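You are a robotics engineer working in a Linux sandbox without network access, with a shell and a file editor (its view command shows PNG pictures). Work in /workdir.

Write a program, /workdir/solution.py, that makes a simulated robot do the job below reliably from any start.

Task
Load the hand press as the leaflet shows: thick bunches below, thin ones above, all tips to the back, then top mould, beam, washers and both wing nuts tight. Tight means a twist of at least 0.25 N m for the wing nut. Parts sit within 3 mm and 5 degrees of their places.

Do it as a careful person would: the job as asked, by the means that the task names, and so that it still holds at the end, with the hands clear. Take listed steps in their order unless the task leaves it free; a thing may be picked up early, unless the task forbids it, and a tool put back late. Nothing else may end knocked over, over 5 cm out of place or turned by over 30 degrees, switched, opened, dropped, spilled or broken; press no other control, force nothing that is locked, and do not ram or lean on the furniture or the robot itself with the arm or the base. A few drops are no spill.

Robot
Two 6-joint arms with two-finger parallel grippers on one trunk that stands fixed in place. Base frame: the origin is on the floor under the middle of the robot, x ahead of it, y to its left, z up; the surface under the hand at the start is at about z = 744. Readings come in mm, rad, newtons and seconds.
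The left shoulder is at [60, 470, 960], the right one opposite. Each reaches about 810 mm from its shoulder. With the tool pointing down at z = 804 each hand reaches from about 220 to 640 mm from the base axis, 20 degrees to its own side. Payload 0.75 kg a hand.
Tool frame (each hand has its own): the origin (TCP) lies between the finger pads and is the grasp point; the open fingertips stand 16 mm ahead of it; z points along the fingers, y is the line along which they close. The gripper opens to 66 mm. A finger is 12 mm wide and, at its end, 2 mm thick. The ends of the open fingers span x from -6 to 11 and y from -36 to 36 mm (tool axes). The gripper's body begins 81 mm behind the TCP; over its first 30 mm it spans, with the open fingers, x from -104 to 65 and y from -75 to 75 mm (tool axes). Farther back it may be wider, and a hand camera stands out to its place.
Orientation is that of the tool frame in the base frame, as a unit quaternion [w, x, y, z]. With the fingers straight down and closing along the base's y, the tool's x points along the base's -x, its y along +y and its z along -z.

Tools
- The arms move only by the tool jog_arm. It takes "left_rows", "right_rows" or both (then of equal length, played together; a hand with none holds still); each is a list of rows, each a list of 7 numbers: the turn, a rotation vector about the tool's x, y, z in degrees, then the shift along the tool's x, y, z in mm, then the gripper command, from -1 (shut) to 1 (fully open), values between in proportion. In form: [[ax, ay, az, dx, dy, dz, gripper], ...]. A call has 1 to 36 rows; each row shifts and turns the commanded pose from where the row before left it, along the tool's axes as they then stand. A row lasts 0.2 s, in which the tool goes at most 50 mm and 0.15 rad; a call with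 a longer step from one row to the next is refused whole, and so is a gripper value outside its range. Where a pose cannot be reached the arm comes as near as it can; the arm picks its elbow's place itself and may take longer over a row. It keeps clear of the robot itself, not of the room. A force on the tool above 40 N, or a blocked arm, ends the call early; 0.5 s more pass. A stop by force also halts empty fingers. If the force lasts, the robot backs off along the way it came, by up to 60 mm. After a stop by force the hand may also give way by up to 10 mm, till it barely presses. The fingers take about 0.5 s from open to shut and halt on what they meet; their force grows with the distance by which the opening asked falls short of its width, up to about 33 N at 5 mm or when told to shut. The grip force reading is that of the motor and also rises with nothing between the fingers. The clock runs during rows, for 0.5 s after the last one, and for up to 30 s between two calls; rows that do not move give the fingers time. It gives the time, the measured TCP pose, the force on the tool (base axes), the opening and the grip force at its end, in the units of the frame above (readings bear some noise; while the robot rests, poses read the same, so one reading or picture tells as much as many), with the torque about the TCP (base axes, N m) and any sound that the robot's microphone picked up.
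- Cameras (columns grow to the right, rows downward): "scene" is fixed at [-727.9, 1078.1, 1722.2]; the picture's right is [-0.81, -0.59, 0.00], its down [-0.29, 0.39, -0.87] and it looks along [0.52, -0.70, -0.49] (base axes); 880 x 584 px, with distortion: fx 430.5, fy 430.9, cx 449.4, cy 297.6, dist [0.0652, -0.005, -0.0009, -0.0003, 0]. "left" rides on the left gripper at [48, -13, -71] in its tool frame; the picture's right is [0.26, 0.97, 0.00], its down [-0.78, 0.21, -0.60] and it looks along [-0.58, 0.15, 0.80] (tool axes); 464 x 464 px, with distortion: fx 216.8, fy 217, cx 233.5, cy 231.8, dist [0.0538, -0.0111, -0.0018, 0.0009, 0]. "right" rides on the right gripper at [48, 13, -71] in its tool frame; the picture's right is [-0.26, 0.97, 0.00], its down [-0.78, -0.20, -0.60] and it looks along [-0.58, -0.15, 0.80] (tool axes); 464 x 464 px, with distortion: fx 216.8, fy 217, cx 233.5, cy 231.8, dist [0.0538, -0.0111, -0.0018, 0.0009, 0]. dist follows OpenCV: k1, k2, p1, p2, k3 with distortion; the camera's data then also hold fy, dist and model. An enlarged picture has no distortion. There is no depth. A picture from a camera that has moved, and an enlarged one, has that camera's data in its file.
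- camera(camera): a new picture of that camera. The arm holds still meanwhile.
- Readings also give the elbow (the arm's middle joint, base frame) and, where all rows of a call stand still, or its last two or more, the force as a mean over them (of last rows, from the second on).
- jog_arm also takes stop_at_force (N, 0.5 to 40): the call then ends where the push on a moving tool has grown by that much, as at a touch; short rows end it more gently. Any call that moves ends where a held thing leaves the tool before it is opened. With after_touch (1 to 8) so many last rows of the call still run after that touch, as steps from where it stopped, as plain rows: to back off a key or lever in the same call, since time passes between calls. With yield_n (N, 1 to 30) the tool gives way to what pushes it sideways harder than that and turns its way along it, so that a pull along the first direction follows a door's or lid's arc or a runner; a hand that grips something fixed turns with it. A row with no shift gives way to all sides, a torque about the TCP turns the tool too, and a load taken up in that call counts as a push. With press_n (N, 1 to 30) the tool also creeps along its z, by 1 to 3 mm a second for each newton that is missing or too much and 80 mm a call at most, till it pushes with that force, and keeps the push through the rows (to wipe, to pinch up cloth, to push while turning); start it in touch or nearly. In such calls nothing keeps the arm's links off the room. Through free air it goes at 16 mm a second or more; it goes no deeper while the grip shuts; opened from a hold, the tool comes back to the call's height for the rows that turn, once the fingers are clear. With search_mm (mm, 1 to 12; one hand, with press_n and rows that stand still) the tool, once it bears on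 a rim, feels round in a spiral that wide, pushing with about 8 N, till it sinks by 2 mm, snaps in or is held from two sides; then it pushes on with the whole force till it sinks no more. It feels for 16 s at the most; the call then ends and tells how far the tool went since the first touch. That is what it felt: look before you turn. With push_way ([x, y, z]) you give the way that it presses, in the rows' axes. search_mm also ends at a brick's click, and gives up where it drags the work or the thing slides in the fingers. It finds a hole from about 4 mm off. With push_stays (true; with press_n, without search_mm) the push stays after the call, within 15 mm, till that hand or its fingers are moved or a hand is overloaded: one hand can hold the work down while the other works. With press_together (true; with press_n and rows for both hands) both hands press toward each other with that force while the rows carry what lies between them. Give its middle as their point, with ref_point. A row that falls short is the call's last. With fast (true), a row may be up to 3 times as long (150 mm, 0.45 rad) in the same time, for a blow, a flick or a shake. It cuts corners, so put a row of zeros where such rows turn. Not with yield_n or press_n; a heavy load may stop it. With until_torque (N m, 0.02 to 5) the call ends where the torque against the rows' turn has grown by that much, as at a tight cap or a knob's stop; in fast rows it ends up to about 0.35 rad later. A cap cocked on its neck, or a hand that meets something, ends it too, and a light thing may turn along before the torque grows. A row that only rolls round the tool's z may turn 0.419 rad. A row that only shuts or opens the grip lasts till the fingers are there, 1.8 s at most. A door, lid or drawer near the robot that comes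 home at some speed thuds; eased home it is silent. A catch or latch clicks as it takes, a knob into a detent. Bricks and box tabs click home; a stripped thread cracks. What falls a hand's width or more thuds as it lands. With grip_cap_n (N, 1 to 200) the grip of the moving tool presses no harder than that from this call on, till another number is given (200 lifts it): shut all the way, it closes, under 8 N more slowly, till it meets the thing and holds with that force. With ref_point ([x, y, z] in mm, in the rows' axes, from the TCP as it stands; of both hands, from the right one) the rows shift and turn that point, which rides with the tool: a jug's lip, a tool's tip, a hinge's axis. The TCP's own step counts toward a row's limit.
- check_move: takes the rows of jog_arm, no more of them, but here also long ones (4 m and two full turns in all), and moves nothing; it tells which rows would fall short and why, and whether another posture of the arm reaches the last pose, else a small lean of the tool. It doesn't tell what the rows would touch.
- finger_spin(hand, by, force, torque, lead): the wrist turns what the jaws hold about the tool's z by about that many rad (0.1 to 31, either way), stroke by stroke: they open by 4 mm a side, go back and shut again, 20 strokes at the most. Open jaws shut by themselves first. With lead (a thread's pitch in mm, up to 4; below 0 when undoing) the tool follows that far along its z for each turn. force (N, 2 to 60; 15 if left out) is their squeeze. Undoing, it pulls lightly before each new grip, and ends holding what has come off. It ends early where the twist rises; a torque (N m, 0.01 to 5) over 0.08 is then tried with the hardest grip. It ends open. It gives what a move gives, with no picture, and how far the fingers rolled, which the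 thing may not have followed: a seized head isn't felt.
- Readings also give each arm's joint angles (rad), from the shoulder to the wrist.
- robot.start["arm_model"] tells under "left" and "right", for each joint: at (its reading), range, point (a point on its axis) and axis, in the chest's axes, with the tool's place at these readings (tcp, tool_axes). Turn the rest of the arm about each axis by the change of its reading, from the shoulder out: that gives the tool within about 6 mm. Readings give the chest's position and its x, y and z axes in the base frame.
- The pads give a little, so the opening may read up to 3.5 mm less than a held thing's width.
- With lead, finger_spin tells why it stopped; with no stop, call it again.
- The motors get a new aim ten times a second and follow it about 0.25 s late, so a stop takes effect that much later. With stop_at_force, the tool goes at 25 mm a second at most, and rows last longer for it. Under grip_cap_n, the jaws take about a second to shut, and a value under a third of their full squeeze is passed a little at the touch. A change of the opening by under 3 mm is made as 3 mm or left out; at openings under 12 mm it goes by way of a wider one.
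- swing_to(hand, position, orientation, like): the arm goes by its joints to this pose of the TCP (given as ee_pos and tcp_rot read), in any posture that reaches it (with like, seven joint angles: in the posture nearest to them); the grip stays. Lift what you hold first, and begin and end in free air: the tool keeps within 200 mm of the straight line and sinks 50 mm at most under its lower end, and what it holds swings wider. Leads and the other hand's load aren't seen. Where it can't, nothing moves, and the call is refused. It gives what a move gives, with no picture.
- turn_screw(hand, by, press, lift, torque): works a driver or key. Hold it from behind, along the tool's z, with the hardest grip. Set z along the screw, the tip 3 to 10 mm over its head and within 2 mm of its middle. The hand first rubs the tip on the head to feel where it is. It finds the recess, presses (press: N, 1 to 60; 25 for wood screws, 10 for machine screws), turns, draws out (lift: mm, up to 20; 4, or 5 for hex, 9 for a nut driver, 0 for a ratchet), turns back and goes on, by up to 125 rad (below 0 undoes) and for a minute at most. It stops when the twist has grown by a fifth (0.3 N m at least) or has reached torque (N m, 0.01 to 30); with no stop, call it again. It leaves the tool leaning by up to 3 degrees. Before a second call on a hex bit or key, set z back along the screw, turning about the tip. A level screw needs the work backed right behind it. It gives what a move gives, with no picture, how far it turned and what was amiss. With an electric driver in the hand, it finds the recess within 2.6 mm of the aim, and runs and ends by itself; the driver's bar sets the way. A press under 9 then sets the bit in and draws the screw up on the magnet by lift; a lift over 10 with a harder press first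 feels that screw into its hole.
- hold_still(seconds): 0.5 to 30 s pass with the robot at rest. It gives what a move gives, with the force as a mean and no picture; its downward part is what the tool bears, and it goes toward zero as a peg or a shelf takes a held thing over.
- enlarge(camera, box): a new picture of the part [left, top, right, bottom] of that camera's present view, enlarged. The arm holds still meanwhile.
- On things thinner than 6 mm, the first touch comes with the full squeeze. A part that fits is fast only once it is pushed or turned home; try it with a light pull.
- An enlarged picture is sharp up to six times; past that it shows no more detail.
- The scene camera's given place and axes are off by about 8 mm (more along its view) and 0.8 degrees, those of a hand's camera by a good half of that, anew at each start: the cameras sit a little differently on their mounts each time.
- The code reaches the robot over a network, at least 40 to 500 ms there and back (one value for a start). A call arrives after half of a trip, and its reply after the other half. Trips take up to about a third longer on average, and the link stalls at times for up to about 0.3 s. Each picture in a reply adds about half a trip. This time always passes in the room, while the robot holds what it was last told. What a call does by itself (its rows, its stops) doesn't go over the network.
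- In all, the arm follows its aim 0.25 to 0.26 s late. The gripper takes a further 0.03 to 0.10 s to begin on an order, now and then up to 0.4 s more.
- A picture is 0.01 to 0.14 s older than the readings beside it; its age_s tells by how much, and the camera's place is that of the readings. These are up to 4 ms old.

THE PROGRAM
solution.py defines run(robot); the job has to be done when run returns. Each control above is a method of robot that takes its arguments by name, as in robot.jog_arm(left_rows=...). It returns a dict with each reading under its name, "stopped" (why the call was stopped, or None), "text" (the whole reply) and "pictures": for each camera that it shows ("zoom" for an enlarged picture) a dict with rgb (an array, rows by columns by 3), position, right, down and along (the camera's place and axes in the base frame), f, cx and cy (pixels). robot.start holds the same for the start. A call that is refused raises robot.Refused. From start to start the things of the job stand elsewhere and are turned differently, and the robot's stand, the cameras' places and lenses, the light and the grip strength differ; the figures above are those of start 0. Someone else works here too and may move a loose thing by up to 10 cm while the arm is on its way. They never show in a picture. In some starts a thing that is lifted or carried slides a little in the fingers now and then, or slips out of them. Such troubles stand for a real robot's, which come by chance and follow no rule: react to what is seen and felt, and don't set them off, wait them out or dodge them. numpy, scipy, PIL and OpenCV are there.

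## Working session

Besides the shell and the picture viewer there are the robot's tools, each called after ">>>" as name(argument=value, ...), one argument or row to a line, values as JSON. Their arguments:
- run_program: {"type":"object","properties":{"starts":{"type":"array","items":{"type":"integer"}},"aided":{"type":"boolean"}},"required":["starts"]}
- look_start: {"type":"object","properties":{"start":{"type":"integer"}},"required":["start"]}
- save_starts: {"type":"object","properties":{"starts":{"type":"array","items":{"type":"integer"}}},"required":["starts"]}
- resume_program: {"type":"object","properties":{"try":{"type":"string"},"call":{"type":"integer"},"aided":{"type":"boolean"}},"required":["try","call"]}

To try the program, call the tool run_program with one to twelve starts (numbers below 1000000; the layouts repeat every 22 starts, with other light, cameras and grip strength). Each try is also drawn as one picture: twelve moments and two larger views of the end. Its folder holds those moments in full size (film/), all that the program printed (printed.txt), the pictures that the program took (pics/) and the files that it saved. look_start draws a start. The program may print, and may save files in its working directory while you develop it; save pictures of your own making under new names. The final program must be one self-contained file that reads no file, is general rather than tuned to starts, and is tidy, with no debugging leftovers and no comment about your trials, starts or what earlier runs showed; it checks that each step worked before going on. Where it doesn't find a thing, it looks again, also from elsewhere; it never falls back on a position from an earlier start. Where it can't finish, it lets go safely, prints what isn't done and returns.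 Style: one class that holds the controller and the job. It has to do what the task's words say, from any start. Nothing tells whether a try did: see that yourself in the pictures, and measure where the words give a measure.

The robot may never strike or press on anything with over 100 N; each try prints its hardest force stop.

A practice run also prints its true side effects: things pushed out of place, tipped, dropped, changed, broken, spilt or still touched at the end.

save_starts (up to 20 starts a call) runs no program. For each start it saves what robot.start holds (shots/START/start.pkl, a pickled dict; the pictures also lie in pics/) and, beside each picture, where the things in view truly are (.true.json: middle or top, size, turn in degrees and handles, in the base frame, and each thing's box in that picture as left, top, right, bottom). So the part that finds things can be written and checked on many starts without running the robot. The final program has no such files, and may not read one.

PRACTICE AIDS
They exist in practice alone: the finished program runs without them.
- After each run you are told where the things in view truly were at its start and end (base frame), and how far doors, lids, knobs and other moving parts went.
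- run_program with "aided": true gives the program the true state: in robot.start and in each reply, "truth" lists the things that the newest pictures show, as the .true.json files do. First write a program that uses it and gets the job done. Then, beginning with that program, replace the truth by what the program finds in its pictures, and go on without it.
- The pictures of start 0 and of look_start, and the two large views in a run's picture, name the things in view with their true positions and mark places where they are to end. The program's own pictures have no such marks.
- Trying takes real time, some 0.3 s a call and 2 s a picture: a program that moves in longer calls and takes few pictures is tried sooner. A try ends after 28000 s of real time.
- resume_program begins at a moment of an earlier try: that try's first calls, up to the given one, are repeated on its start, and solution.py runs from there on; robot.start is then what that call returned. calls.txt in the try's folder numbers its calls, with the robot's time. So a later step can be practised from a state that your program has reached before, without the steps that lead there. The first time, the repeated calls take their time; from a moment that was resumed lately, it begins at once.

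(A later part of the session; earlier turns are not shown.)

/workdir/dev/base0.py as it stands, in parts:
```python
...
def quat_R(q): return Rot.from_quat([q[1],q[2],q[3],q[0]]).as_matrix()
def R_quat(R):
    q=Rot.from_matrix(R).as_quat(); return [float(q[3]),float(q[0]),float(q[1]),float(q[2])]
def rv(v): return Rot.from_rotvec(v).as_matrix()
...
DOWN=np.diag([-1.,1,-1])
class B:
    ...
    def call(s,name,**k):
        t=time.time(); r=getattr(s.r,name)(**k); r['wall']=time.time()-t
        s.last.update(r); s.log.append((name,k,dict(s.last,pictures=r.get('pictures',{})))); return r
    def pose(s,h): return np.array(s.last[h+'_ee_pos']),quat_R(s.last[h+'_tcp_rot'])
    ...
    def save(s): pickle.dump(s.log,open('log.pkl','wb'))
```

View /tmp/m.png

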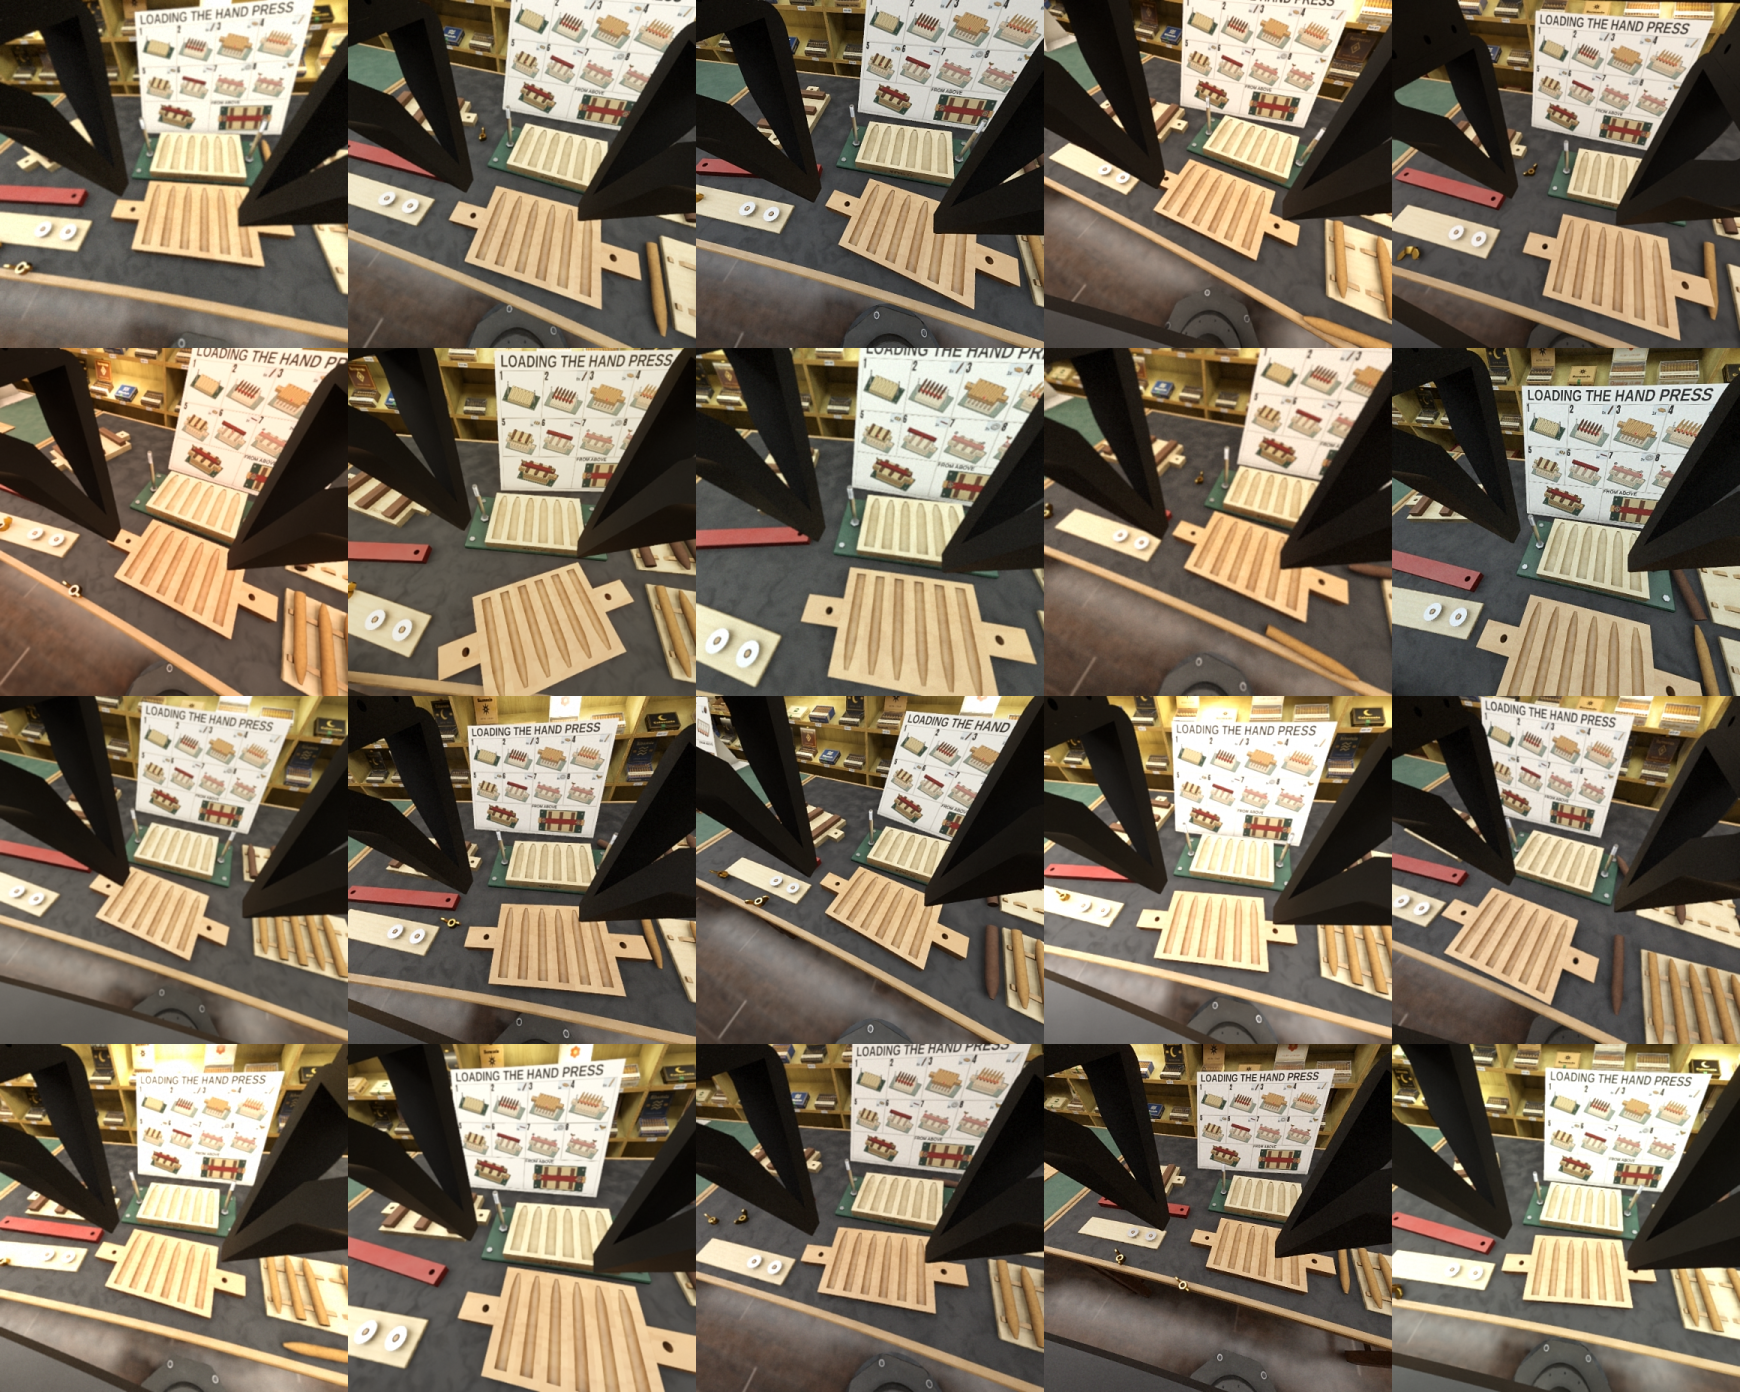

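```bash
cd /workdir/dev; cat > kin0.py <<'E'
def rx(a): c,s=np.cos(a),np.sin(a); return np.array([[1,0,0],[0,c,-s],[0,s,c]])
def ry(a): c,s=np.cos(a),np.sin(a); return np.array([[c,0,s],[0,1,0],[-s,0,c]])
def rz(a): c,s=np.cos(a),np.sin(a); return np.array([[c,-s,0],[s,c,0],[0,0,1]])
def logR(R): return cv2.Rodrigues(R)[0].ravel() if np.trace(R)<2.999 else 0.5*np.array([R[2,1]-R[1,2],R[0,2]-R[2,0],R[1,0]-R[0,1]])
class Kin:
    USED=[0,1,3,4,5,6]
    lim=np.array([[-3.054,3.054],[-1.815,1.2217],[0.035,3.106],[-3.054,3.054],[-1.8326,2.199],[-3.054,3.054]])
    def __init__(s,h):
        s.sg=-1 if h=='left' else 1; s.sh=np.array([60,-470.*s.sg,960]); s.h=h
    def chain(s,q):
        R1=rz(s.sg*q[0]); R2=R1@ry(q[1]); e=s.sh+R2@[59.55,0,300]; R3=R1@ry(q[1]+q[2]); w=e+300*R3[:,2]
        R4=R3@rz(s.sg*q[3]); R5=R4@ry(q[4]); R=R5@rz(s.sg*q[5]); p=w+199.744*R[:,2]
        return p,R,np.array([s.sh,s.sh,e,w,w,w]),np.array([s.sg*R1[:,2],R1[:,1],R1[:,1],s.sg*R3[:,2],R4[:,1],s.sg*R[:,2]])
    def fk(s,q): return s.chain(q)[:2]
    def jac(s,q):
        p,R,P,A=s.chain(q); return p,R,np.vstack([np.cross(A,p-P).T,A.T])
    def ik(s,p,R,near=None):
        w=np.array(p)-199.744*R[:,2]-s.sh; a=np.arctan2(w[1],w[0]); r=np.hypot(w[0],w[1]); d=np.hypot(r,w[2])
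        L=np.hypot(59.55,300); o=np.arctan2(59.55,300); c=(d*d-L*L-9e4)/(600*L)
        if abs(c)>1: return None
        b=np.arccos(c); q1=np.arctan2(r,w[2])-np.arctan2(300*np.sin(b),L+300*c)-o; q2=b+o
        M=(rz(a)@ry(q1+q2)).T@R; out=[]
        for f in (1,-1):
            q=np.array([s.sg*a,q1,q2,s.sg*np.arctan2(f*M[1,2],f*M[0,2]),f*np.arccos(np.clip(M[2,2],-1,1)),s.sg*np.arctan2(f*M[2,1],-f*M[2,0])])
            if np.all(q>s.lim[:,0]) and np.all(q<s.lim[:,1]): out.append(q)
        if not out: return None
        return out[0] if near is None else min(out,key=lambda q:np.abs(q-near).sum())
    def read(s,r):
        h=s.h; qr=np.array(r[h+'_joint angles'])[s.USED]; p,R,P,A=s.chain(qr)
        Je=np.zeros((3,6)); Je[:,:2]=np.cross(A[:2],P[2]-P[:2]).T
        J=np.vstack([np.cross(A,p-P).T/0.05,Je/0.05,A.T/0.0007,np.eye(6)/0.0006])
        e=np.r_[(r[h+'_ee_pos']-p)/0.05,(r[h+'_elbow']-P[2])/0.05,logR(quat_R(r[h+'_tcp_rot'])@R.T)/0.0007,np.zeros(6)]
        return qr+np.linalg.lstsq(J,e,rcond=None)[0]
class C(B):
    def __init__(s,robot):
        super().__init__(robot); s.k={h:Kin(h) for h in ('left','right')}
        s.qc={h:s.k[h].read(s.last) for h in s.k}
    def qrows(s,h,qs):
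        out=[]; p,R=s.k[h].fk(s.qc[h])
        for q in qs:
            p1,R1=s.k[h].fk(q); out.append([*map(float,np.degrees(logR(R.T@R1))),*map(float,R.T@(p1-p)),s.grip[h]]); p,R=p1,R1
        s.qc[h]=np.array(qs[-1]); return out
    def jog(s,**qs):
        rows={h+'_rows':s.qrows(h,q) for h,q in qs.items()}; s.last['qc']=dict(s.qc); return s.call('jog_arm',**rows)
    def swing(s,h,q):
        p,R=s.k[h].fk(q); s.qc[h]=np.array(q); s.last['qc']=dict(s.qc)
        return s.call('swing_to',hand=h,position=[*map(float,p)],orientation=R_quat(R),like=[*map(float,np.insert(q,2,0))])
    def goq(s,**tq):
        n=1
        for h,q in tq.items():
            d=np.abs(q-s.qc[h]); n=max(n,int(np.ceil(max(d.sum()/0.14,d@[750,750,500,200,200,0]/48))))
        P={h:np.linspace(s.qc[h],q,n+1)[1:] for h,q in tq.items()}
        for i in range(0,n,36): r=s.jog(**{h:P[h][i:i+36] for h in P})
        return r
E
cat > e2.py <<'E'
def run(robot):
    b=C(robot)
    q0={'left':np.array([0.3,0.3,1.2,0.2,0.9,-1.0]),'right':np.array([0.3,-0.3,1.9,-0.5,1.2,1.0])}
    b.goq(**q0)
    for j,amp in enumerate([0.015,0.03,0.03,0.03,0.02,0.02]):
        for v in list(np.linspace(0,1,4)[1:])+list(np.linspace(1,-1,11)[1:])+list(np.linspace(-1,1,11)[1:])+[0,-2,0,2,0]:
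            e=np.zeros(6); e[j]=amp*v; b.last['tag']=j
            b.jog(**{h:[q0[h]+e] for h in q0})
    b.last['tag']=9
    rng=np.random.default_rng(1)
    for i in range(26):
        tq={}
        for h in q0:
            k=b.k[h]
            while True:
                p=np.array([rng.uniform(300,620),-k.sg*rng.uniform(140,520),rng.uniform(950,1030)])
                az=np.arctan2(*(p-k.sh)[1::-1])
                R=rz(az+rng.uniform(-.9,.9))@ry(-rng.uniform(-0.2,1.0))@DOWN@rz(rng.uniform(-3.1,3.1))
                q=k.ik(p,R,q0[h])
                if q is None or q[2]<0.5 or q[4]<0.3 or abs(q[5])>2.95 or q[4]>2.1: continue
                al=R@[-.58,-.15*k.sg,.8]; t=p+al*(750-p[2])/al[2]
                if al[2]<-0.6 and 300<t[0]<800 and abs(t[1])<500: break
            tq[h]=q
        b.goq(**tq); b.call('hold_still',seconds=0.5)
        for h in q0: b.call('camera',camera=h)
    b.save()
E
cat base0.py kin0.py e2.py > ../solution.py
```

```text
(no output)
```

>>> run_program(
  starts=[0,6],
  aided=true,
)

```text
start 0: the program ran to its end; ended at 542 s after 289 calls; force stops 0; side effects: none; picture: runs/004_start0/film.png
truly, at the start (base frame, mm): middle mould middle [436.0, 110.0, 757.0], turned -85.0 degrees; top mould middle [639.0, 539.0, 761.0], turned 154.0 degrees; press beam middle [425.0, 524.0, 754.0], turned -84.0 degrees; thick bunch middle [613.0, -118.0, 762.0], turned 4.0 degrees; thick bunch middle [616.0, -154.0, 762.0], turned 4.0 degrees; thick bunch middle [517.0, -421.0, 754.0], turned -53.0 degrees; thick bunch middle [631.0, -416.0, 754.0], turned -88.0 degrees; thick bunch middle [708.0, -216.0, 759.0], turned -28.0 degrees; thick bunch middle [734.0, -312.0, 758.0], turned 2.0 degrees; thin bunch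 middle [643.0, -55.0, 752.0], turned 3.0 degrees; thin bunch middle [436.0, -166.0, 760.0], turned 4.0 degrees; thin bunch middle [332.0, -258.0, 752.0], turned -92.0 degrees; thin bunch middle [441.0, -238.0, 760.0], turned -176.0 degrees; thin bunch middle [390.0, -428.0, 752.0], turned -83.0 degrees; thin bunch middle [445.0, -310.0, 760.0], turned 4.0 degrees; press washer middle [358.0, 411.0, 761.0], turned -86.0 degrees
truly, at the end (base frame, mm): middle mould middle [436.0, 110.0, 757.0], turned -85.0 degrees; top mould middle [639.0, 539.0, 761.0], turned 154.0 degrees; press beam middle [425.0, 524.0, 754.0], turned -84.0 degrees; thick bunch middle [613.0, -118.0, 762.0], turned 4.0 degrees; thick bunch middle [616.0, -154.0, 762.0], turned 4.0 degrees; thick bunch middle [517.0, -421.0, 754.0], turned -53.0 degrees; thick bunch middle [631.0, -416.0, 754.0], turned -88.0 degrees; thick bunch middle [708.0, -216.0, 759.0], turned -28.0 degrees; thick bunch middle [734.0, -312.0, 758.0], turned 2.0 degrees; thin bunch middle [643.0, -55.0, 752.0], turned 3.0 degrees; thin bunch middle [436.0, -166.0, 760.0], turned 4.0 degrees; thin bunch middle [332.0, -258.0, 752.0], turned -92.0 degrees; thin bunch middle [441.0, -238.0, 760.0], turned -176.0 degrees; thin bunch middle [390.0, -428.0, 752.0], turned -83.0 degrees; thin bunch middle [445.0, -310.0, 760.0], turned 4.0 degrees; press washer middle [358.0, 411.0, 761.0], turned -86.0 degrees

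start 6: the program ran to its end; ended at 408 s after 289 calls; force stops 0; side effects: none; picture: runs/004_start6/film.png
truly, at the start (base frame, mm): middle mould middle [312.0, 60.0, 746.0], turned 121.0 degrees; top mould middle [523.0, 543.0, 750.0], turned -98.0 degrees; press beam middle [355.0, 480.0, 743.0], turned 100.0 degrees; thick bunch middle [529.0, -135.0, 751.0], turned 9.0 degrees; thick bunch middle [630.0, -121.0, 743.0], turned -82.0 degrees; thick bunch middle [540.0, -207.0, 751.0], turned -171.0 degrees; thick bunch middle [546.0, -242.0, 751.0], turned 9.0 degrees; thick bunch middle [578.0, -404.0, 743.0], turned -147.0 degrees; thick bunch middle [557.0, -313.0, 751.0], turned -171.0 degrees; thin bunch middle [362.0, -160.0, 749.0], turned -175.0 degrees; thin bunch middle [365.0, -196.0, 749.0], turned 5.0 degrees; thin bunch middle [368.0, -231.0, 749.0], turned 5.0 degrees; thin bunch middle [416.0, -405.0, 741.0], turned 174.0 degrees; thin bunch middle [374.0, -303.0, 749.0], turned 5.0 degrees; thin bunch middle [377.0, -339.0, 749.0], turned 5.0 degrees; press washer middle [251.0, 347.0, 750.0], turned -93.0 degrees
truly, at the end (base frame, mm): middle mould middle [312.0, 60.0, 746.0], turned 121.0 degrees; top mould middle [523.0, 543.0, 750.0], turned -98.0 degrees; press beam middle [355.0, 480.0, 743.0], turned 100.0 degrees; thick bunch middle [529.0, -135.0, 751.0], turned 9.0 degrees; thick bunch middle [630.0, -121.0, 743.0], turned -82.0 degrees; thick bunch middle [540.0, -207.0, 751.0], turned -171.0 degrees; thick bunch middle [546.0, -242.0, 751.0], turned 9.0 degrees; thick bunch middle [578.0, -404.0, 743.0], turned -147.0 degrees; thick bunch middle [557.0, -313.0, 751.0], turned -171.0 degrees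; thin bunch middle [362.0, -160.0, 749.0], turned -175.0 degrees; thin bunch middle [365.0, -196.0, 749.0], turned 5.0 degrees; thin bunch middle [368.0, -231.0, 749.0], turned 5.0 degrees; thin bunch middle [416.0, -405.0, 741.0], turned 174.0 degrees; thin bunch middle [374.0, -303.0, 749.0], turned 5.0 degrees; thin bunch middle [377.0, -339.0, 749.0], turned 5.0 degrees; press washer middle [251.0, 347.0, 750.0], turned -93.0 degrees
```

```bash
ls /workdir/runs
```

```text
002_start0
003_start0
004_start0
004_start6
```

```bash
cd /workdir/dev; cat > plot.py <<'E'
import numpy as np, cv2
COL=[(200,0,0),(0,0,220),(0,150,0),(0,140,220),(180,0,180),(0,0,0),(150,150,0),(90,90,90)]
def plot(series,title='',w=300,h=240,line=True):
    im=np.full((h,w,3),255,np.uint8)
    X=np.concatenate([np.asarray(s[0],float) for s in series]);Y=np.concatenate([np.asarray(s[1],float) for s in series])
    x0,x1,y0,y1=X.min(),X.max()+1e-9,Y.min(),Y.max()+1e-9
    T=lambda x,y:(int(40+(x-x0)/(x1-x0)*(w-50)),int(h-20-(y-y0)/(y1-y0)*(h-40)))
    if y0<0<y1: cv2.line(im,T(x0,0),T(x1,0),(200,200,200))
    if x0<0<x1: cv2.line(im,T(0,y0),T(0,y1),(200,200,200))
    for i,(x,y) in enumerate(series):
        P=[T(a,b) for a,b in zip(x,y)]
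        for p in P: cv2.circle(im,p,1 if line else 2,COL[i%8],-1)
        if line: cv2.polylines(im,[np.array(P)],False,COL[i%8],1,cv2.LINE_AA)
    f=lambda t,p:cv2.putText(im,t,p,0,0.38,(0,0,0),1,cv2.LINE_AA)
    f(title,(60,12));f('%.3g'%y1,(0,24));f('%.3g'%y0,(0,h-20));f('%.3g'%x0,(35,h-5));f('%.3g'%x1,(w-40,h-5))
    return im
def grid(ims,n,path='/tmp/m.png'):
    H=max(i.shape[0] for i in ims);W=max(i.shape[1] for i in ims)
    ims=[np.pad(i,((0,H-i.shape[0]),(0,W-i.shape[1]),(0,0))) for i in ims]
    while len(ims)%n: ims.append(ims[0]*0)
    cv2.imwrite(path,np.vstack([np.hstack(ims[i:i+n]) for i in range(0,len(ims),n)]))
E
cat > a3.py <<'E'
exec(open('base0.py').read()); exec(open('kin0.py').read())
from plot import *
np.set_printoptions(precision=1,suppress=True,linewidth=200)
logs=[pickle.load(open(f'../runs/004_start{s}/log.pkl','rb')) for s in (0,6)]
ims=[];im2=[];im3=[]
for j in range(6):
    S=[];S2=[];S3=[]
    for log in logs:
        for h in ('left','right'):
            k=Kin(h); L=[r for n,a,r in log if r.get('tag')==j]
            c=np.array([r['qc'][h][j] for r in L]); q=np.array([k.read(r)[j] for r in L])
            S.append(((c-c[-1])*1e3,(q-c[-1])*1e3)); S2.append((np.arange(len(c)),(c-q)*1e3))
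            S3.append(((c-q)*1e3,[(k.jac(k.read(r))[2].T@np.r_[np.array(r[h+'_wrist_force'])/1000,r[h+'_ft_torque']])[j] for r in L]))
    ims.append(plot(S,f'q{j} vs cmd')); im2.append(plot(S2,f'cmd-q{j}')); im3.append(plot(S3,'tau vs dq'))
grid(ims+im2+im3,6)
for log in logs:
  for h in ('left','right'):
    k=Kin(h); D=np.array([r['qc'][h]-k.read(r) for n,a,r in log if n=='hold_still'])*1e3
    print(h,np.percentile(D,[0,25,50,75,100],axis=0).T.round(0).tolist())
E
python3 a3.py
```

```text
left [[-0.0, 3.0, 5.0, 6.0, 10.0], [-22.0, -16.0, -5.0, 2.0, 15.0], [-19.0, -4.0, 2.0, 6.0, 11.0], [-21.0, -14.0, -9.0, -4.0, 6.0], [-11.0, -4.0, -1.0, 4.0, 11.0], [-12.0, -1.0, 6.0, 8.0, 19.0]]
right [[-6.0, 3.0, 6.0, 8.0, 15.0], [-30.0, -20.0, -12.0, -2.0, 6.0], [-9.0, -2.0, 6.0, 8.0, 13.0], [-22.0, -17.0, -13.0, -11.0, -1.0], [-12.0, -8.0, -2.0, 1.0, 18.0], [-5.0, 4.0, 7.0, 11.0, 21.0]]
left [[-2.0, 4.0, 7.0, 9.0, 13.0], [-25.0, -18.0, -4.0, 2.0, 13.0], [-18.0, -8.0, 1.0, 5.0, 12.0], [-30.0, -15.0, -12.0, -9.0, -2.0], [-7.0, 0.0, 2.0, 5.0, 11.0], [-25.0, 5.0, 9.0, 14.0, 28.0]]
right [[-4.0, 4.0, 8.0, 10.0, 18.0], [-34.0, -22.0, -12.0, -2.0, 6.0], [-9.0, -4.0, 4.0, 6.0, 16.0], [-26.0, -19.0, -17.0, -15.0, -8.0], [-16.0, -11.0, -5.0, -1.0, 12.0], [-1.0, 7.0, 9.0, 17.0, 29.0]]
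```

View /tmp/m.png

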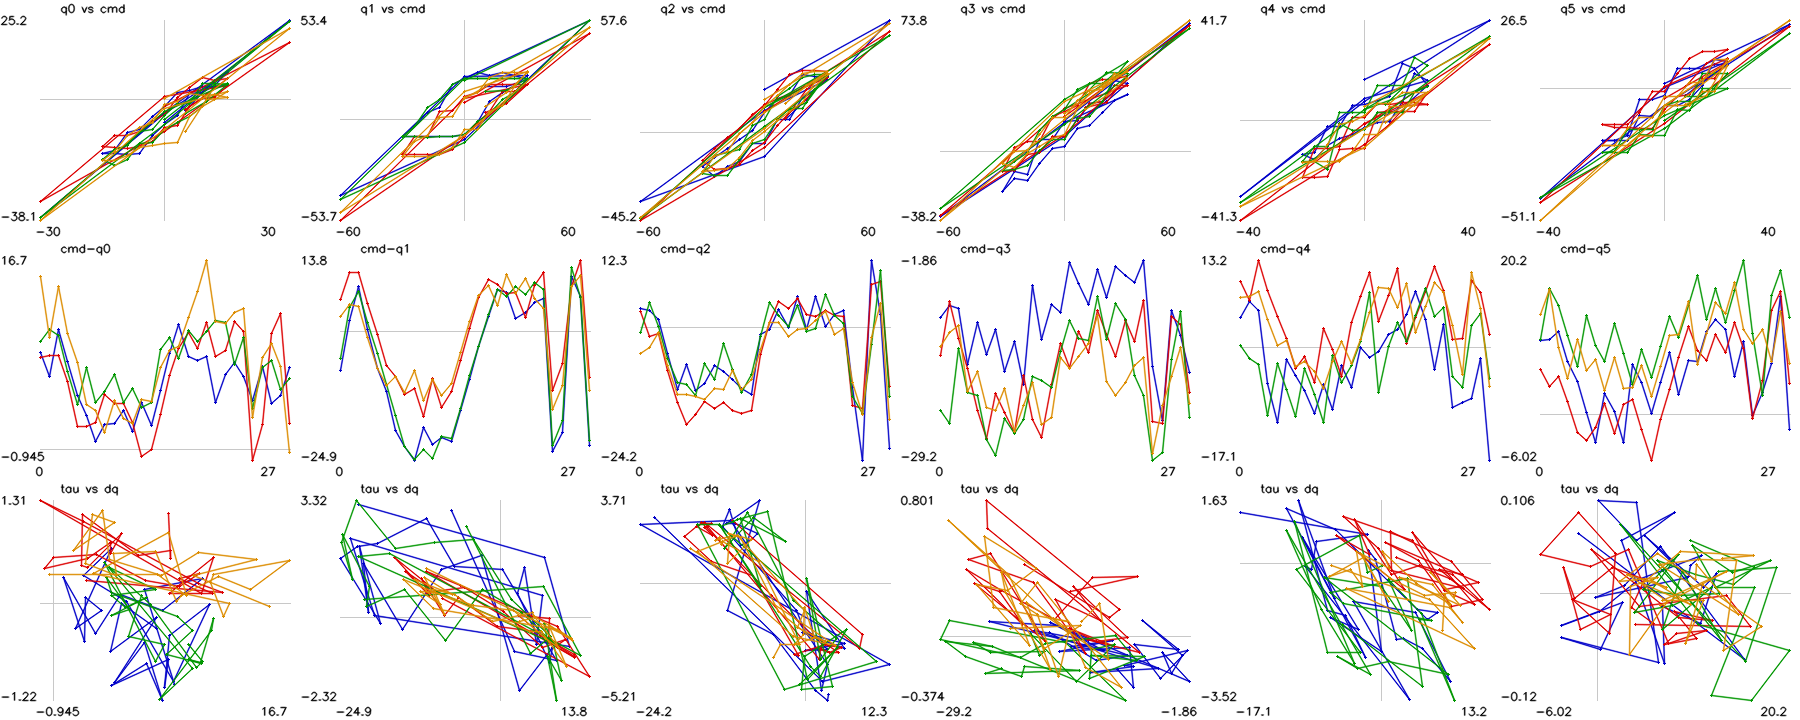

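```bash
cd /workdir/dev; cat > a3.py <<'E'
exec(open('base0.py').read()); exec(open('kin0.py').read())
from plot import *
logs=[pickle.load(open(f'../runs/004_start{s}/log.pkl','rb')) for s in (0,6)]
ims=[]
for j in range(6):
    S=[]
    for log in logs[:1]:
        for h in ('left','right'):
            k=Kin(h); L=[r for n,a,r in log if r.get('tag',9)<9]
            c=np.array([r['qc'][h][j] for r in L]); q=np.array([k.read(r)[j] for r in L])
            S.append((np.arange(len(c)),(c-q)*1e3))
    ims.append(plot(S,f'cmd-q{j}',w=800))
grid(ims,2)
E
python3 a3.py
```

```text
(no output)
```

View /tmp/m.png

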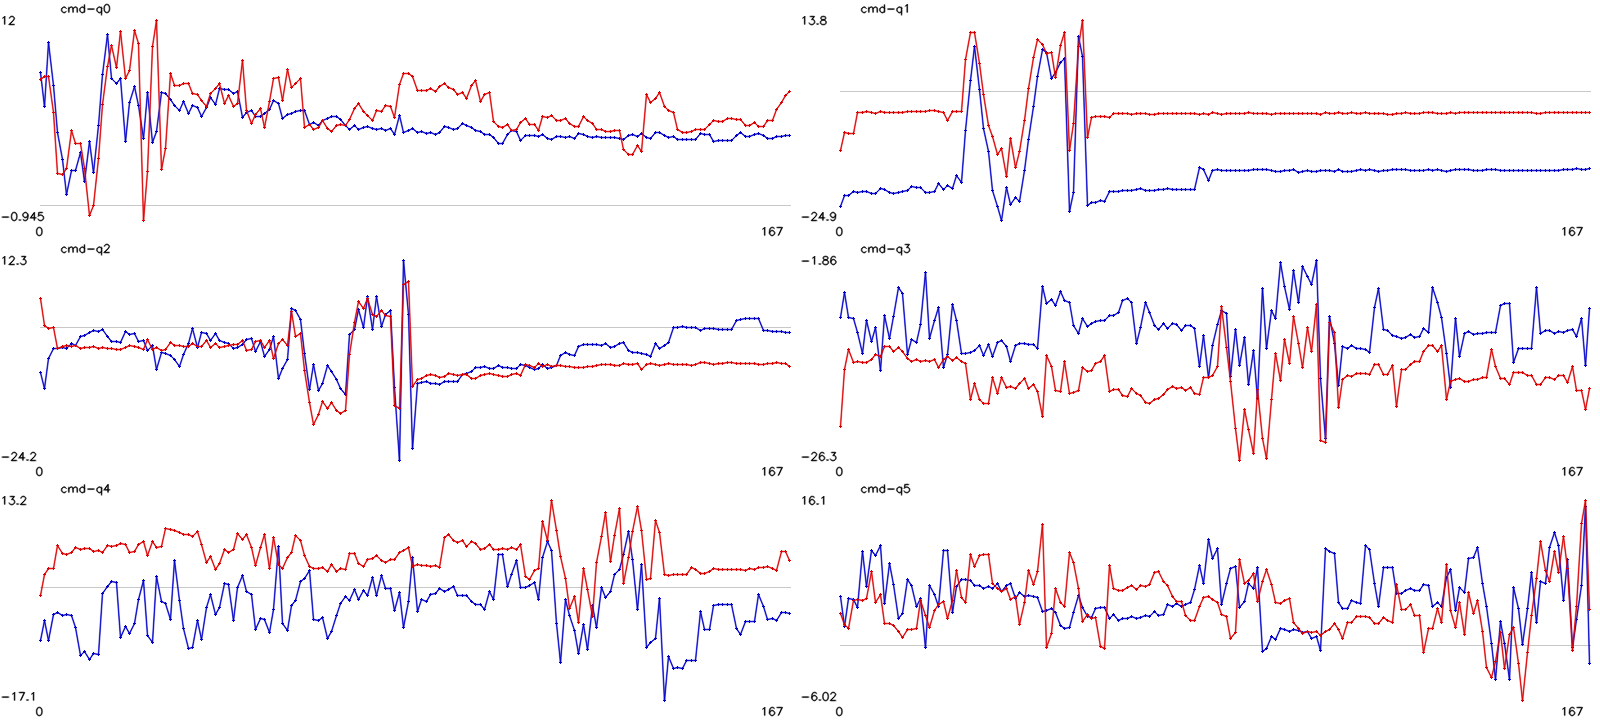

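```bash
cd /workdir/dev; cat > sfm.py <<'E'
exec(open('base0.py').read()); exec(open('kin0.py').read())
from plot import *
import sys
from scipy.sparse import coo_matrix
from scipy.sparse.csgraph import connected_components
np.set_printoptions(precision=2,suppress=True,linewidth=200)
def skew(v):
    z=np.zeros(len(v)); return np.stack([z,-v[:,2],v[:,1],v[:,2],z,-v[:,0],-v[:,1],v[:,0],z],1).reshape(-1,3,3)
def views(path):
    V=[]
    for n,a,r in pickle.load(open(path,'rb')):
        for h in ('left','right'):
            if h in r['pictures']:
                c=r['pictures'][h]; V.append(dict(h=h,c=c,q=Kin(h).read(r),R=np.c_[c['right'],c['down'],c['along']],p=c['position'].copy(),r=r))
    return V
def sfm(V):
    sift=cv2.SIFT_create(1500,contrastThreshold=0.02)
    for h in ('left','right'):
        G=np.array([v['c']['rgb'].max(2) for v in V if v['h']==h]); m=np.percentile(G,80,axis=0)>70
        m=cv2.erode(m.astype(np.uint8),np.ones((11,11)))
        for v in V:
            if v['h']!=h: continue
            c=v['c']; g=cv2.cvtColor(c['rgb'],cv2.COLOR_RGB2GRAY); kp,d=cv2.SIFT_create(1500,3,0.02,10,1.6,cv2.CV_32F,True).detectAndCompute(g,m)
            K=np.array([[c['f'],0,c['cx']],[0,c['fy'],c['cy']],[0,0,1]])
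            v['x']=cv2.undistortPointsIter(np.array([k.pt for k in kp])[:,None]+OFF,K,c['dist'],None,None,(3,30,1e-9))[:,0]; v['d']=np.sqrt(d/d.sum(1)[:,None]); v['sz']=np.array([k.size for k in kp])
            U,_,W=np.linalg.svd(v['R']); v['R']=U@W
    off=np.r_[0,np.cumsum([len(v['x']) for v in V])]; A=[];Bb=[]
    for i,a in enumerate(V):
        for j,b in enumerate(V[:i]):
            S=a['d']@b['d'].T; k=S.argmax(1); s1=S.max(1); mut=S.argmax(0)[k]==np.arange(len(k)); S[np.arange(len(k)),k]=0
            ok=np.where(mut&((1-s1)<0.6*(1-S.max(1))))[0]
            ra=np.c_[a['x'][ok],np.ones(len(ok))]@a['R'].T; rb=np.c_[b['x'][k[ok]],np.ones(len(ok))]@b['R'].T
            t=a['p']-b['p']; e=np.cross(ra,rb)@t/np.linalg.norm(t)/np.linalg.norm(ra,axis=1)/np.linalg.norm(rb,axis=1)
            ok=ok[np.abs(e)<0.12]
            if len(ok)<15: continue
            E,m=cv2.findEssentialMat(a['x'][ok],b['x'][k[ok]],np.eye(3),cv2.RANSAC,0.99,1.2/217)
            if m is None or m.sum()<13: continue
            ok=ok[m.ravel()>0]; A+=list(off[i]+ok); Bb+=list(off[j]+k[ok])
    n,lab=connected_components(coo_matrix((np.ones(len(A)),(A,Bb)),shape=(off[-1],)*2),directed=False)
    ci=np.repeat(np.arange(len(V)),np.diff(off)); x=np.vstack([v['x'] for v in V]); sz=np.concatenate([v['sz'] for v in V])
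    ok=np.bincount(lab)[lab]>=3; ci,x,sz=ci[ok],x[ok],sz[ok]; pi=np.unique(lab[ok],return_inverse=True)[1]
    R=np.array([v['R'] for v in V]); p=np.array([v['p'] for v in V]); p0=p.copy(); N=pi.max()+1; M=len(V)
    d=np.einsum('nij,nj->ni',R[ci],np.c_[x,np.ones(len(x))]); d/=np.linalg.norm(d,axis=1)[:,None]
    Pm=np.eye(3)-d[:,:,None]*d[:,None]; H=np.zeros((N,3,3)); g=np.zeros((N,3))
    guess=p[ci]+d*np.clip((750-p[ci,2])/np.minimum(d[:,2],-0.01),100,900)[:,None]
    np.add.at(H,pi,Pm+0.02*np.eye(3)); np.add.at(g,pi,np.einsum('nij,nj->ni',Pm,p[ci])+0.02*guess); X=np.linalg.solve(H,g[...,None])[...,0]
    for it,sc in enumerate([20]*5+[8]*5+[3]*5+[1]*5+[0.6]*15):
        Y=np.einsum('nji,nj->ni',R[ci],X[pi]-p[ci]); z=np.maximum(Y[:,2],30); u=Y[:,:2]/z[:,None]; e=(x-u)*217
        w=(Y[:,2]>30)/(1+(e**2).sum(1)/sc**2)**2/(1+(sz/6)**2)
        D=np.zeros((len(x),2,3)); D[:,0,0]=D[:,1,1]=1; D[:,:,2]=-u; D*=217/z[:,None,None]
        JX=D@R[ci].transpose(0,2,1); JC=np.concatenate([-JX,D@skew(Y)],2)
        H=np.zeros((N,3,3))+1e-5*np.eye(3); g=np.zeros((N,3)); np.add.at(H,pi,w[:,None,None]*JX.transpose(0,2,1)@JX); np.add.at(g,pi,w[:,None]*np.einsum('nij,ni->nj',JX,e))
        W=np.zeros((M,N,6,3)); np.add.at(W,(ci,pi),w[:,None,None]*JC.transpose(0,2,1)@JX)
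        U=np.zeros((M,6,6)); gc=np.zeros((M,6)); np.add.at(U,ci,w[:,None,None]*JC.transpose(0,2,1)@JC); np.add.at(gc,ci,w[:,None]*np.einsum('nij,ni->nj',JC,e))
        U+=np.diag([1e-3]*3+[1]*3); gc[:,:3]+=1e-3*(p0-p)
        Hi=np.linalg.inv(H); WH=(W@Hi).transpose(0,2,1,3).reshape(6*M,-1); W=W.transpose(0,2,1,3).reshape(6*M,-1)
        from scipy.linalg import block_diag
        S=block_diag(*U)-WH@W.T; dc=np.linalg.solve(S,gc.ravel()-WH@g.ravel())
        X+=np.einsum('nij,nj->ni',Hi,g-(dc@W).reshape(N,3)); dc=dc.reshape(M,6); p+=dc[:,:3]; R=R@rv(dc[:,3:])
    en=np.linalg.norm(e,axis=1); print('obs',len(x),'pts',N,'inl',(en<1).mean(),'med',np.median(en),np.bincount(ci[en<1]))
    return dict(R=R,p=p,X=X,S=S,ci=ci,pi=pi,x=x,en=en)
if __name__=='__main__':
  OFF=float(sys.argv[1])
  for run in sys.argv[2:]:
    V=views(f'../runs/{run}/log.pkl'); r=sfm(V); pickle.dump(r,open(f'sfm_{run}.pkl','wb'))
  grid([cv2.resize(v['c']['rgb'][:,:,::-1],(300,300),interpolation=cv2.INTER_AREA) for v in V[2:14]],6)
E
time python3 sfm.py 0 004_start0 004_start6
```

```text
obs 8262 pts 1663 inl 0.7231905107722101 med 0.29011664582103647 [177 156  89  92 111 287  34 156  80  36  32 112  42  78  31  72  45  83 139 172 107 107  62 156 160 171 133 181 202 222 153  12  74 122 121 140  43  48 117 114  84  64  97 167  42 137  98  67  60
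 133 126 160  50 221]
obs 9503 pts 1747 inl 0.7259812690729244 med 0.27936231799163724 [200 207 187  89 154 379 115 150  97  21  41 173  52  90  48  55  25  88 102 192 100 128  48 183 184 207  91 198 234 244 129   3  57 132 150 169  55  21 204 158 116  69 112 157  38 242 100  29 104
 152 105 176  68 271]
real	0m19.272s
user	0m34.391s
sys	0m0.875s
```

View /tmp/m.png

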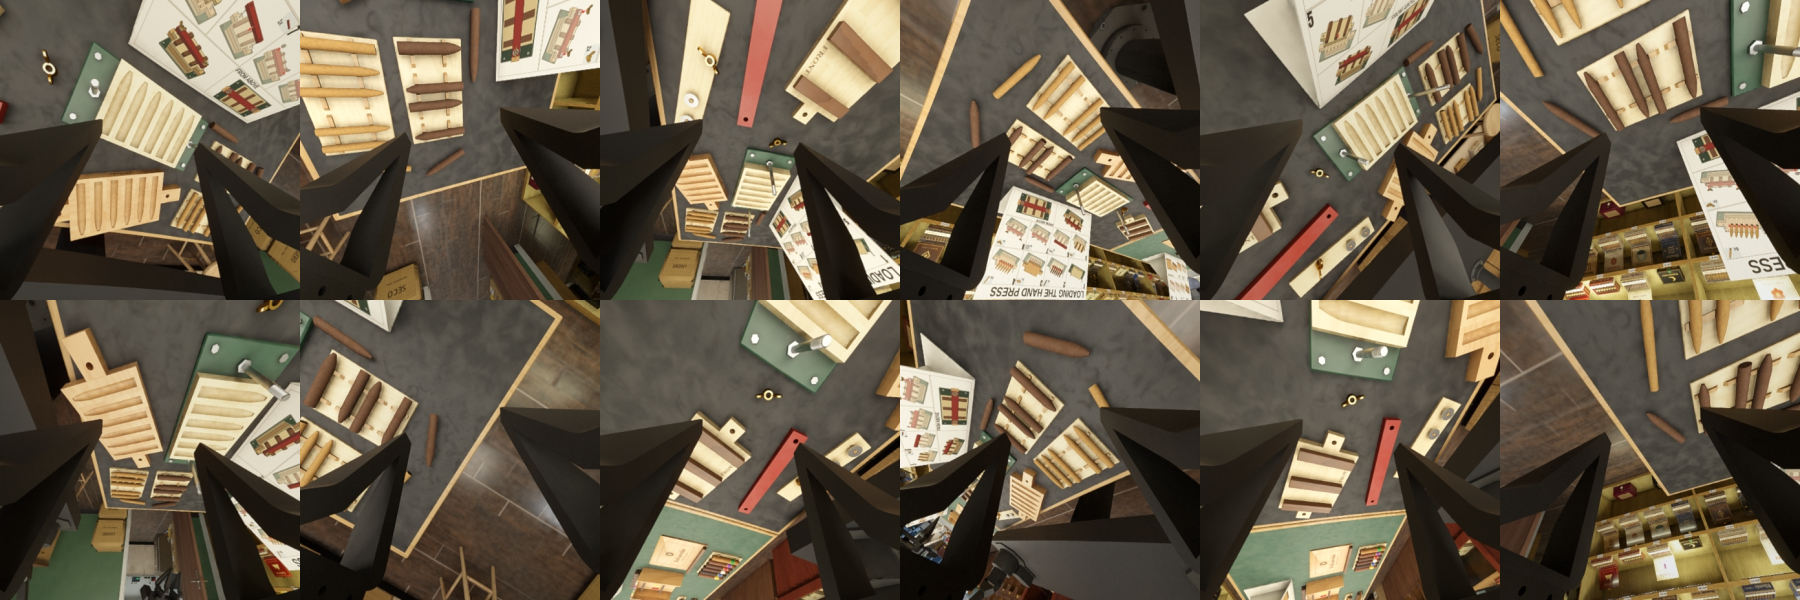

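```bash
cd /workdir/dev; cat > a4.py <<'E'
from sfm import *
from scipy.optimize import least_squares
def mount(V,h):
    k=Kin(h); T=[];Rs=[]
    for v in V:
        if v['h']==h:
            p,R=k.fk(v['q']); T.append(R.T@(v['p']-p)); Rs.append(R.T@v['R'])
    U,_,W=np.linalg.svd(np.mean(Rs,0)); return np.mean(T,0),U@W,np.std(T,0),np.std(Rs,0).max()
def grav(k,q):
    p,R,P,A=k.chain(q)
    ms=[(1,0.79,P[1]+0.7*(P[2]-P[1])),(2,0.32,P[2]+0.35*(P[3]-P[2])),(2,0.41,P[2]+0.83*(P[3]-P[2])),(4,0.115,P[3]+47*R[:,2]),(5,0.42,p+R@[-34,0,-105]),(5,0.17,p+R@[0,0,-50])]
    t=np.zeros(6)
    for n,m,c in ms:
        for j in range(n+1): t[j]+=A[j]@np.cross(c-P[j],[0,0,-9.81e-3*m])
    return t
if __name__=='__main__':
  ims=[]
  for run in ['004_start0','004_start6']:
    V=views(f'../runs/{run}/log.pkl'); r=pickle.load(open(f'sfm_{run}.pkl','rb'))
    M={h:mount(V,h) for h in ('left','right')}
    if run[-1]=='0':
        with np.printoptions(precision=5): print(M)
    cnt=np.bincount(r['ci'][r['en']<1]); idx=[i for i in range(len(V)) if cnt[i]>=45]
    for v in V: v['g']=grav(Kin(v['h']),v['q'])
    for mode in (0,1,2):
        def res(x,full=False):
            out=[];dq=[]
            for i in idx:
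                v=V[i]; y=x[7:31] if v['h']=='left' else x[31:]; k=Kin(v['h'])
                q=v['q']+y[:6]+(mode>0)*y[12:18]*v['g']+(mode>1)*y[18:24]*np.tanh(v['g']/0.05)
                p,R,J=k.jac(q); pc=p+R@(M[v['h']][0]+y[6:9]*1e3); Rc=R@rv(y[9:12])@M[v['h']][1]
                pt=rv(x[:3])@(r['p'][i]-[400,0,1000])*(1+x[6])+[400,0,1000]+x[3:6]*1e3; Rt=rv(x[:3])@r['R'][i]
                w=logR(Rt@Rc.T); out.append(np.r_[pt-pc,w*300]); dq.append(np.linalg.solve(J,np.r_[pt-pc+np.cross(w,p-pc),w]))
            if full: return np.array(out),np.array(dq)
            return np.r_[np.ravel(out),x*10]
        s=least_squares(res,np.zeros(55),loss='soft_l1',f_scale=1.5); e,dq=res(s.x,True)
        print(run,mode,'med',np.median(np.abs(e),0),'gauge',s.x[:7]*1e3); print((s.x[7:].reshape(2,-1)[:,:12+6*mode]*1e3).round(1))
        if mode==0:
            hs=np.array([V[i]['h'] for i in idx]); Q=np.array([V[i]['q'] for i in idx]); G=np.array([V[i]['g'] for i in idx])
            ims+=[plot([(Q[hs==h,j],dq[hs==h,j]*1e3) for h in M],f'dq{j} v q',line=False) for j in range(6)]
  grid(ims,6)
E
time python3 a4.py
```

```text
{'left': (array([ 48.60647, -12.3264 , -71.81908]), array([[ 0.25584, -0.77568, -0.57695],
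       [ 0.96672,  0.20527,  0.1527 ],
       [-0.00001, -0.59681,  0.80238]]), array([0.19028, 0.14456, 0.13944]), np.float64(0.0009279761552086109)), 'right': (array([ 47.58708,  13.86984, -71.03105]), array([[-0.25683, -0.7754 , -0.57688],
       [ 0.96646, -0.20611, -0.15324],
       [-0.00008, -0.59688,  0.80233]]), array([0.17761, 0.19082, 0.22151]), np.float64(0.000878567617959255))}
004_start0 0 med [0.54 0.4  0.36 0.34 0.46 0.29] gauge [-6.11  4.72  0.96  1.61  2.8  -2.29 -6.95]
[[ 10.6  12.6  -7.8 -65.5  26.7 -12.4  -2.9   5.    2.3   1.6   0.1  12.1]
 [ 23.1   9.5  -6.5 -37.3 -25.9  15.8   4.3   2.5  -0.5   8.6  -3.8  15.7]]
004_start0 1 med [0.53 0.38 0.27 0.43 0.38 0.23] gauge [-6.46  6.74  0.71  1.53  2.5  -3.28 -7.13]
[[ 11.2  15.4  12.2 -64.5  26.6 -12.2  -2.9   5.    2.7   1.6   0.   12.   -0.   -0.1  -5.8   7.8  -0.    3.5]
 [ 22.5   9.   -9.5 -36.4 -26.4  15.6   4.2   2.4  -0.2   8.8  -3.9  15.6  -0.    0.2   1.2  10.8   5.   -5.7]]
004_start0 2 med [0.52 0.38 0.3  0.43 0.32 0.22] gauge [-6.47  7.03  0.74  1.49  2.53 -3.33 -7.06]
[[ 11.    7.6   7.1 -64.2  26.5 -12.2  -3.    5.    2.7   1.7  -0.1  12.   -0.   -0.1  -6.3   0.    2.8 -17.4  -0.    7.6   7.1   1.8  -0.5   1.7]
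 [ 22.5   4.5  -4.7 -36.3 -26.5  15.6   4.2   2.4  -0.2   8.8  -3.9  15.6  -0.    0.2   1.2  10.8   1.2 -14.2   0.    4.5  -4.7   0.1   0.9   0.5]]
004_start6 0 med [0.54 0.25 0.49 0.3  0.32 0.26] gauge [-11.35  -6.74  -3.06   0.69  -2.39   0.32  11.3 ]
[[-13.4  -5.1   3.5  42.4   1.1 -17.    3.2   0.1   4.7  -1.4   5.1  17. ]
 [-25.8  -3.7  -0.1  77.8  12.3  38.9  -1.   -0.9  -3.7  -2.8   8.4  39. ]]
004_start6 1 med [0.51 0.35 0.37 0.36 0.28 0.24] gauge [-11.17  -8.3   -3.09   0.55  -2.28   1.26  11.44]
[[-13.4  -8.8  16.   41.6   1.6 -17.    3.3   0.1   4.4  -1.3   5.3  16.9  -0.    0.3  -3.6  -8.4   0.4   0.7]
 [-25.2  -6.    2.3  77.1  12.6  39.2  -0.8  -0.8  -4.1  -3.1   8.4  39.2   0.    0.2  -0.7  -6.8  -4.3  19.3]]
004_start6 2 med [0.52 0.32 0.37 0.36 0.32 0.24] gauge [-11.13  -8.36  -3.07   0.55  -2.28   1.29  11.44]
[[-13.4  -4.4   8.1  41.5   1.8 -17.    3.3   0.1   4.4  -1.3   5.3  16.9  -0.    0.3  -3.7  -5.9   6.2  35.1  -0.   -4.4   8.1  -0.6  -1.2  -2.5]
 [-25.2  -3.    1.2  77.1  12.5  39.2  -0.9  -0.8  -4.1  -3.    8.4  39.3  -0.    0.2  -0.7  -7.2  -4.9  -3.5   0.   -3.    1.2   0.1   0.1   1.6]]
real	0m25.514s
user	0m33.664s
sys	0m0.076s
```

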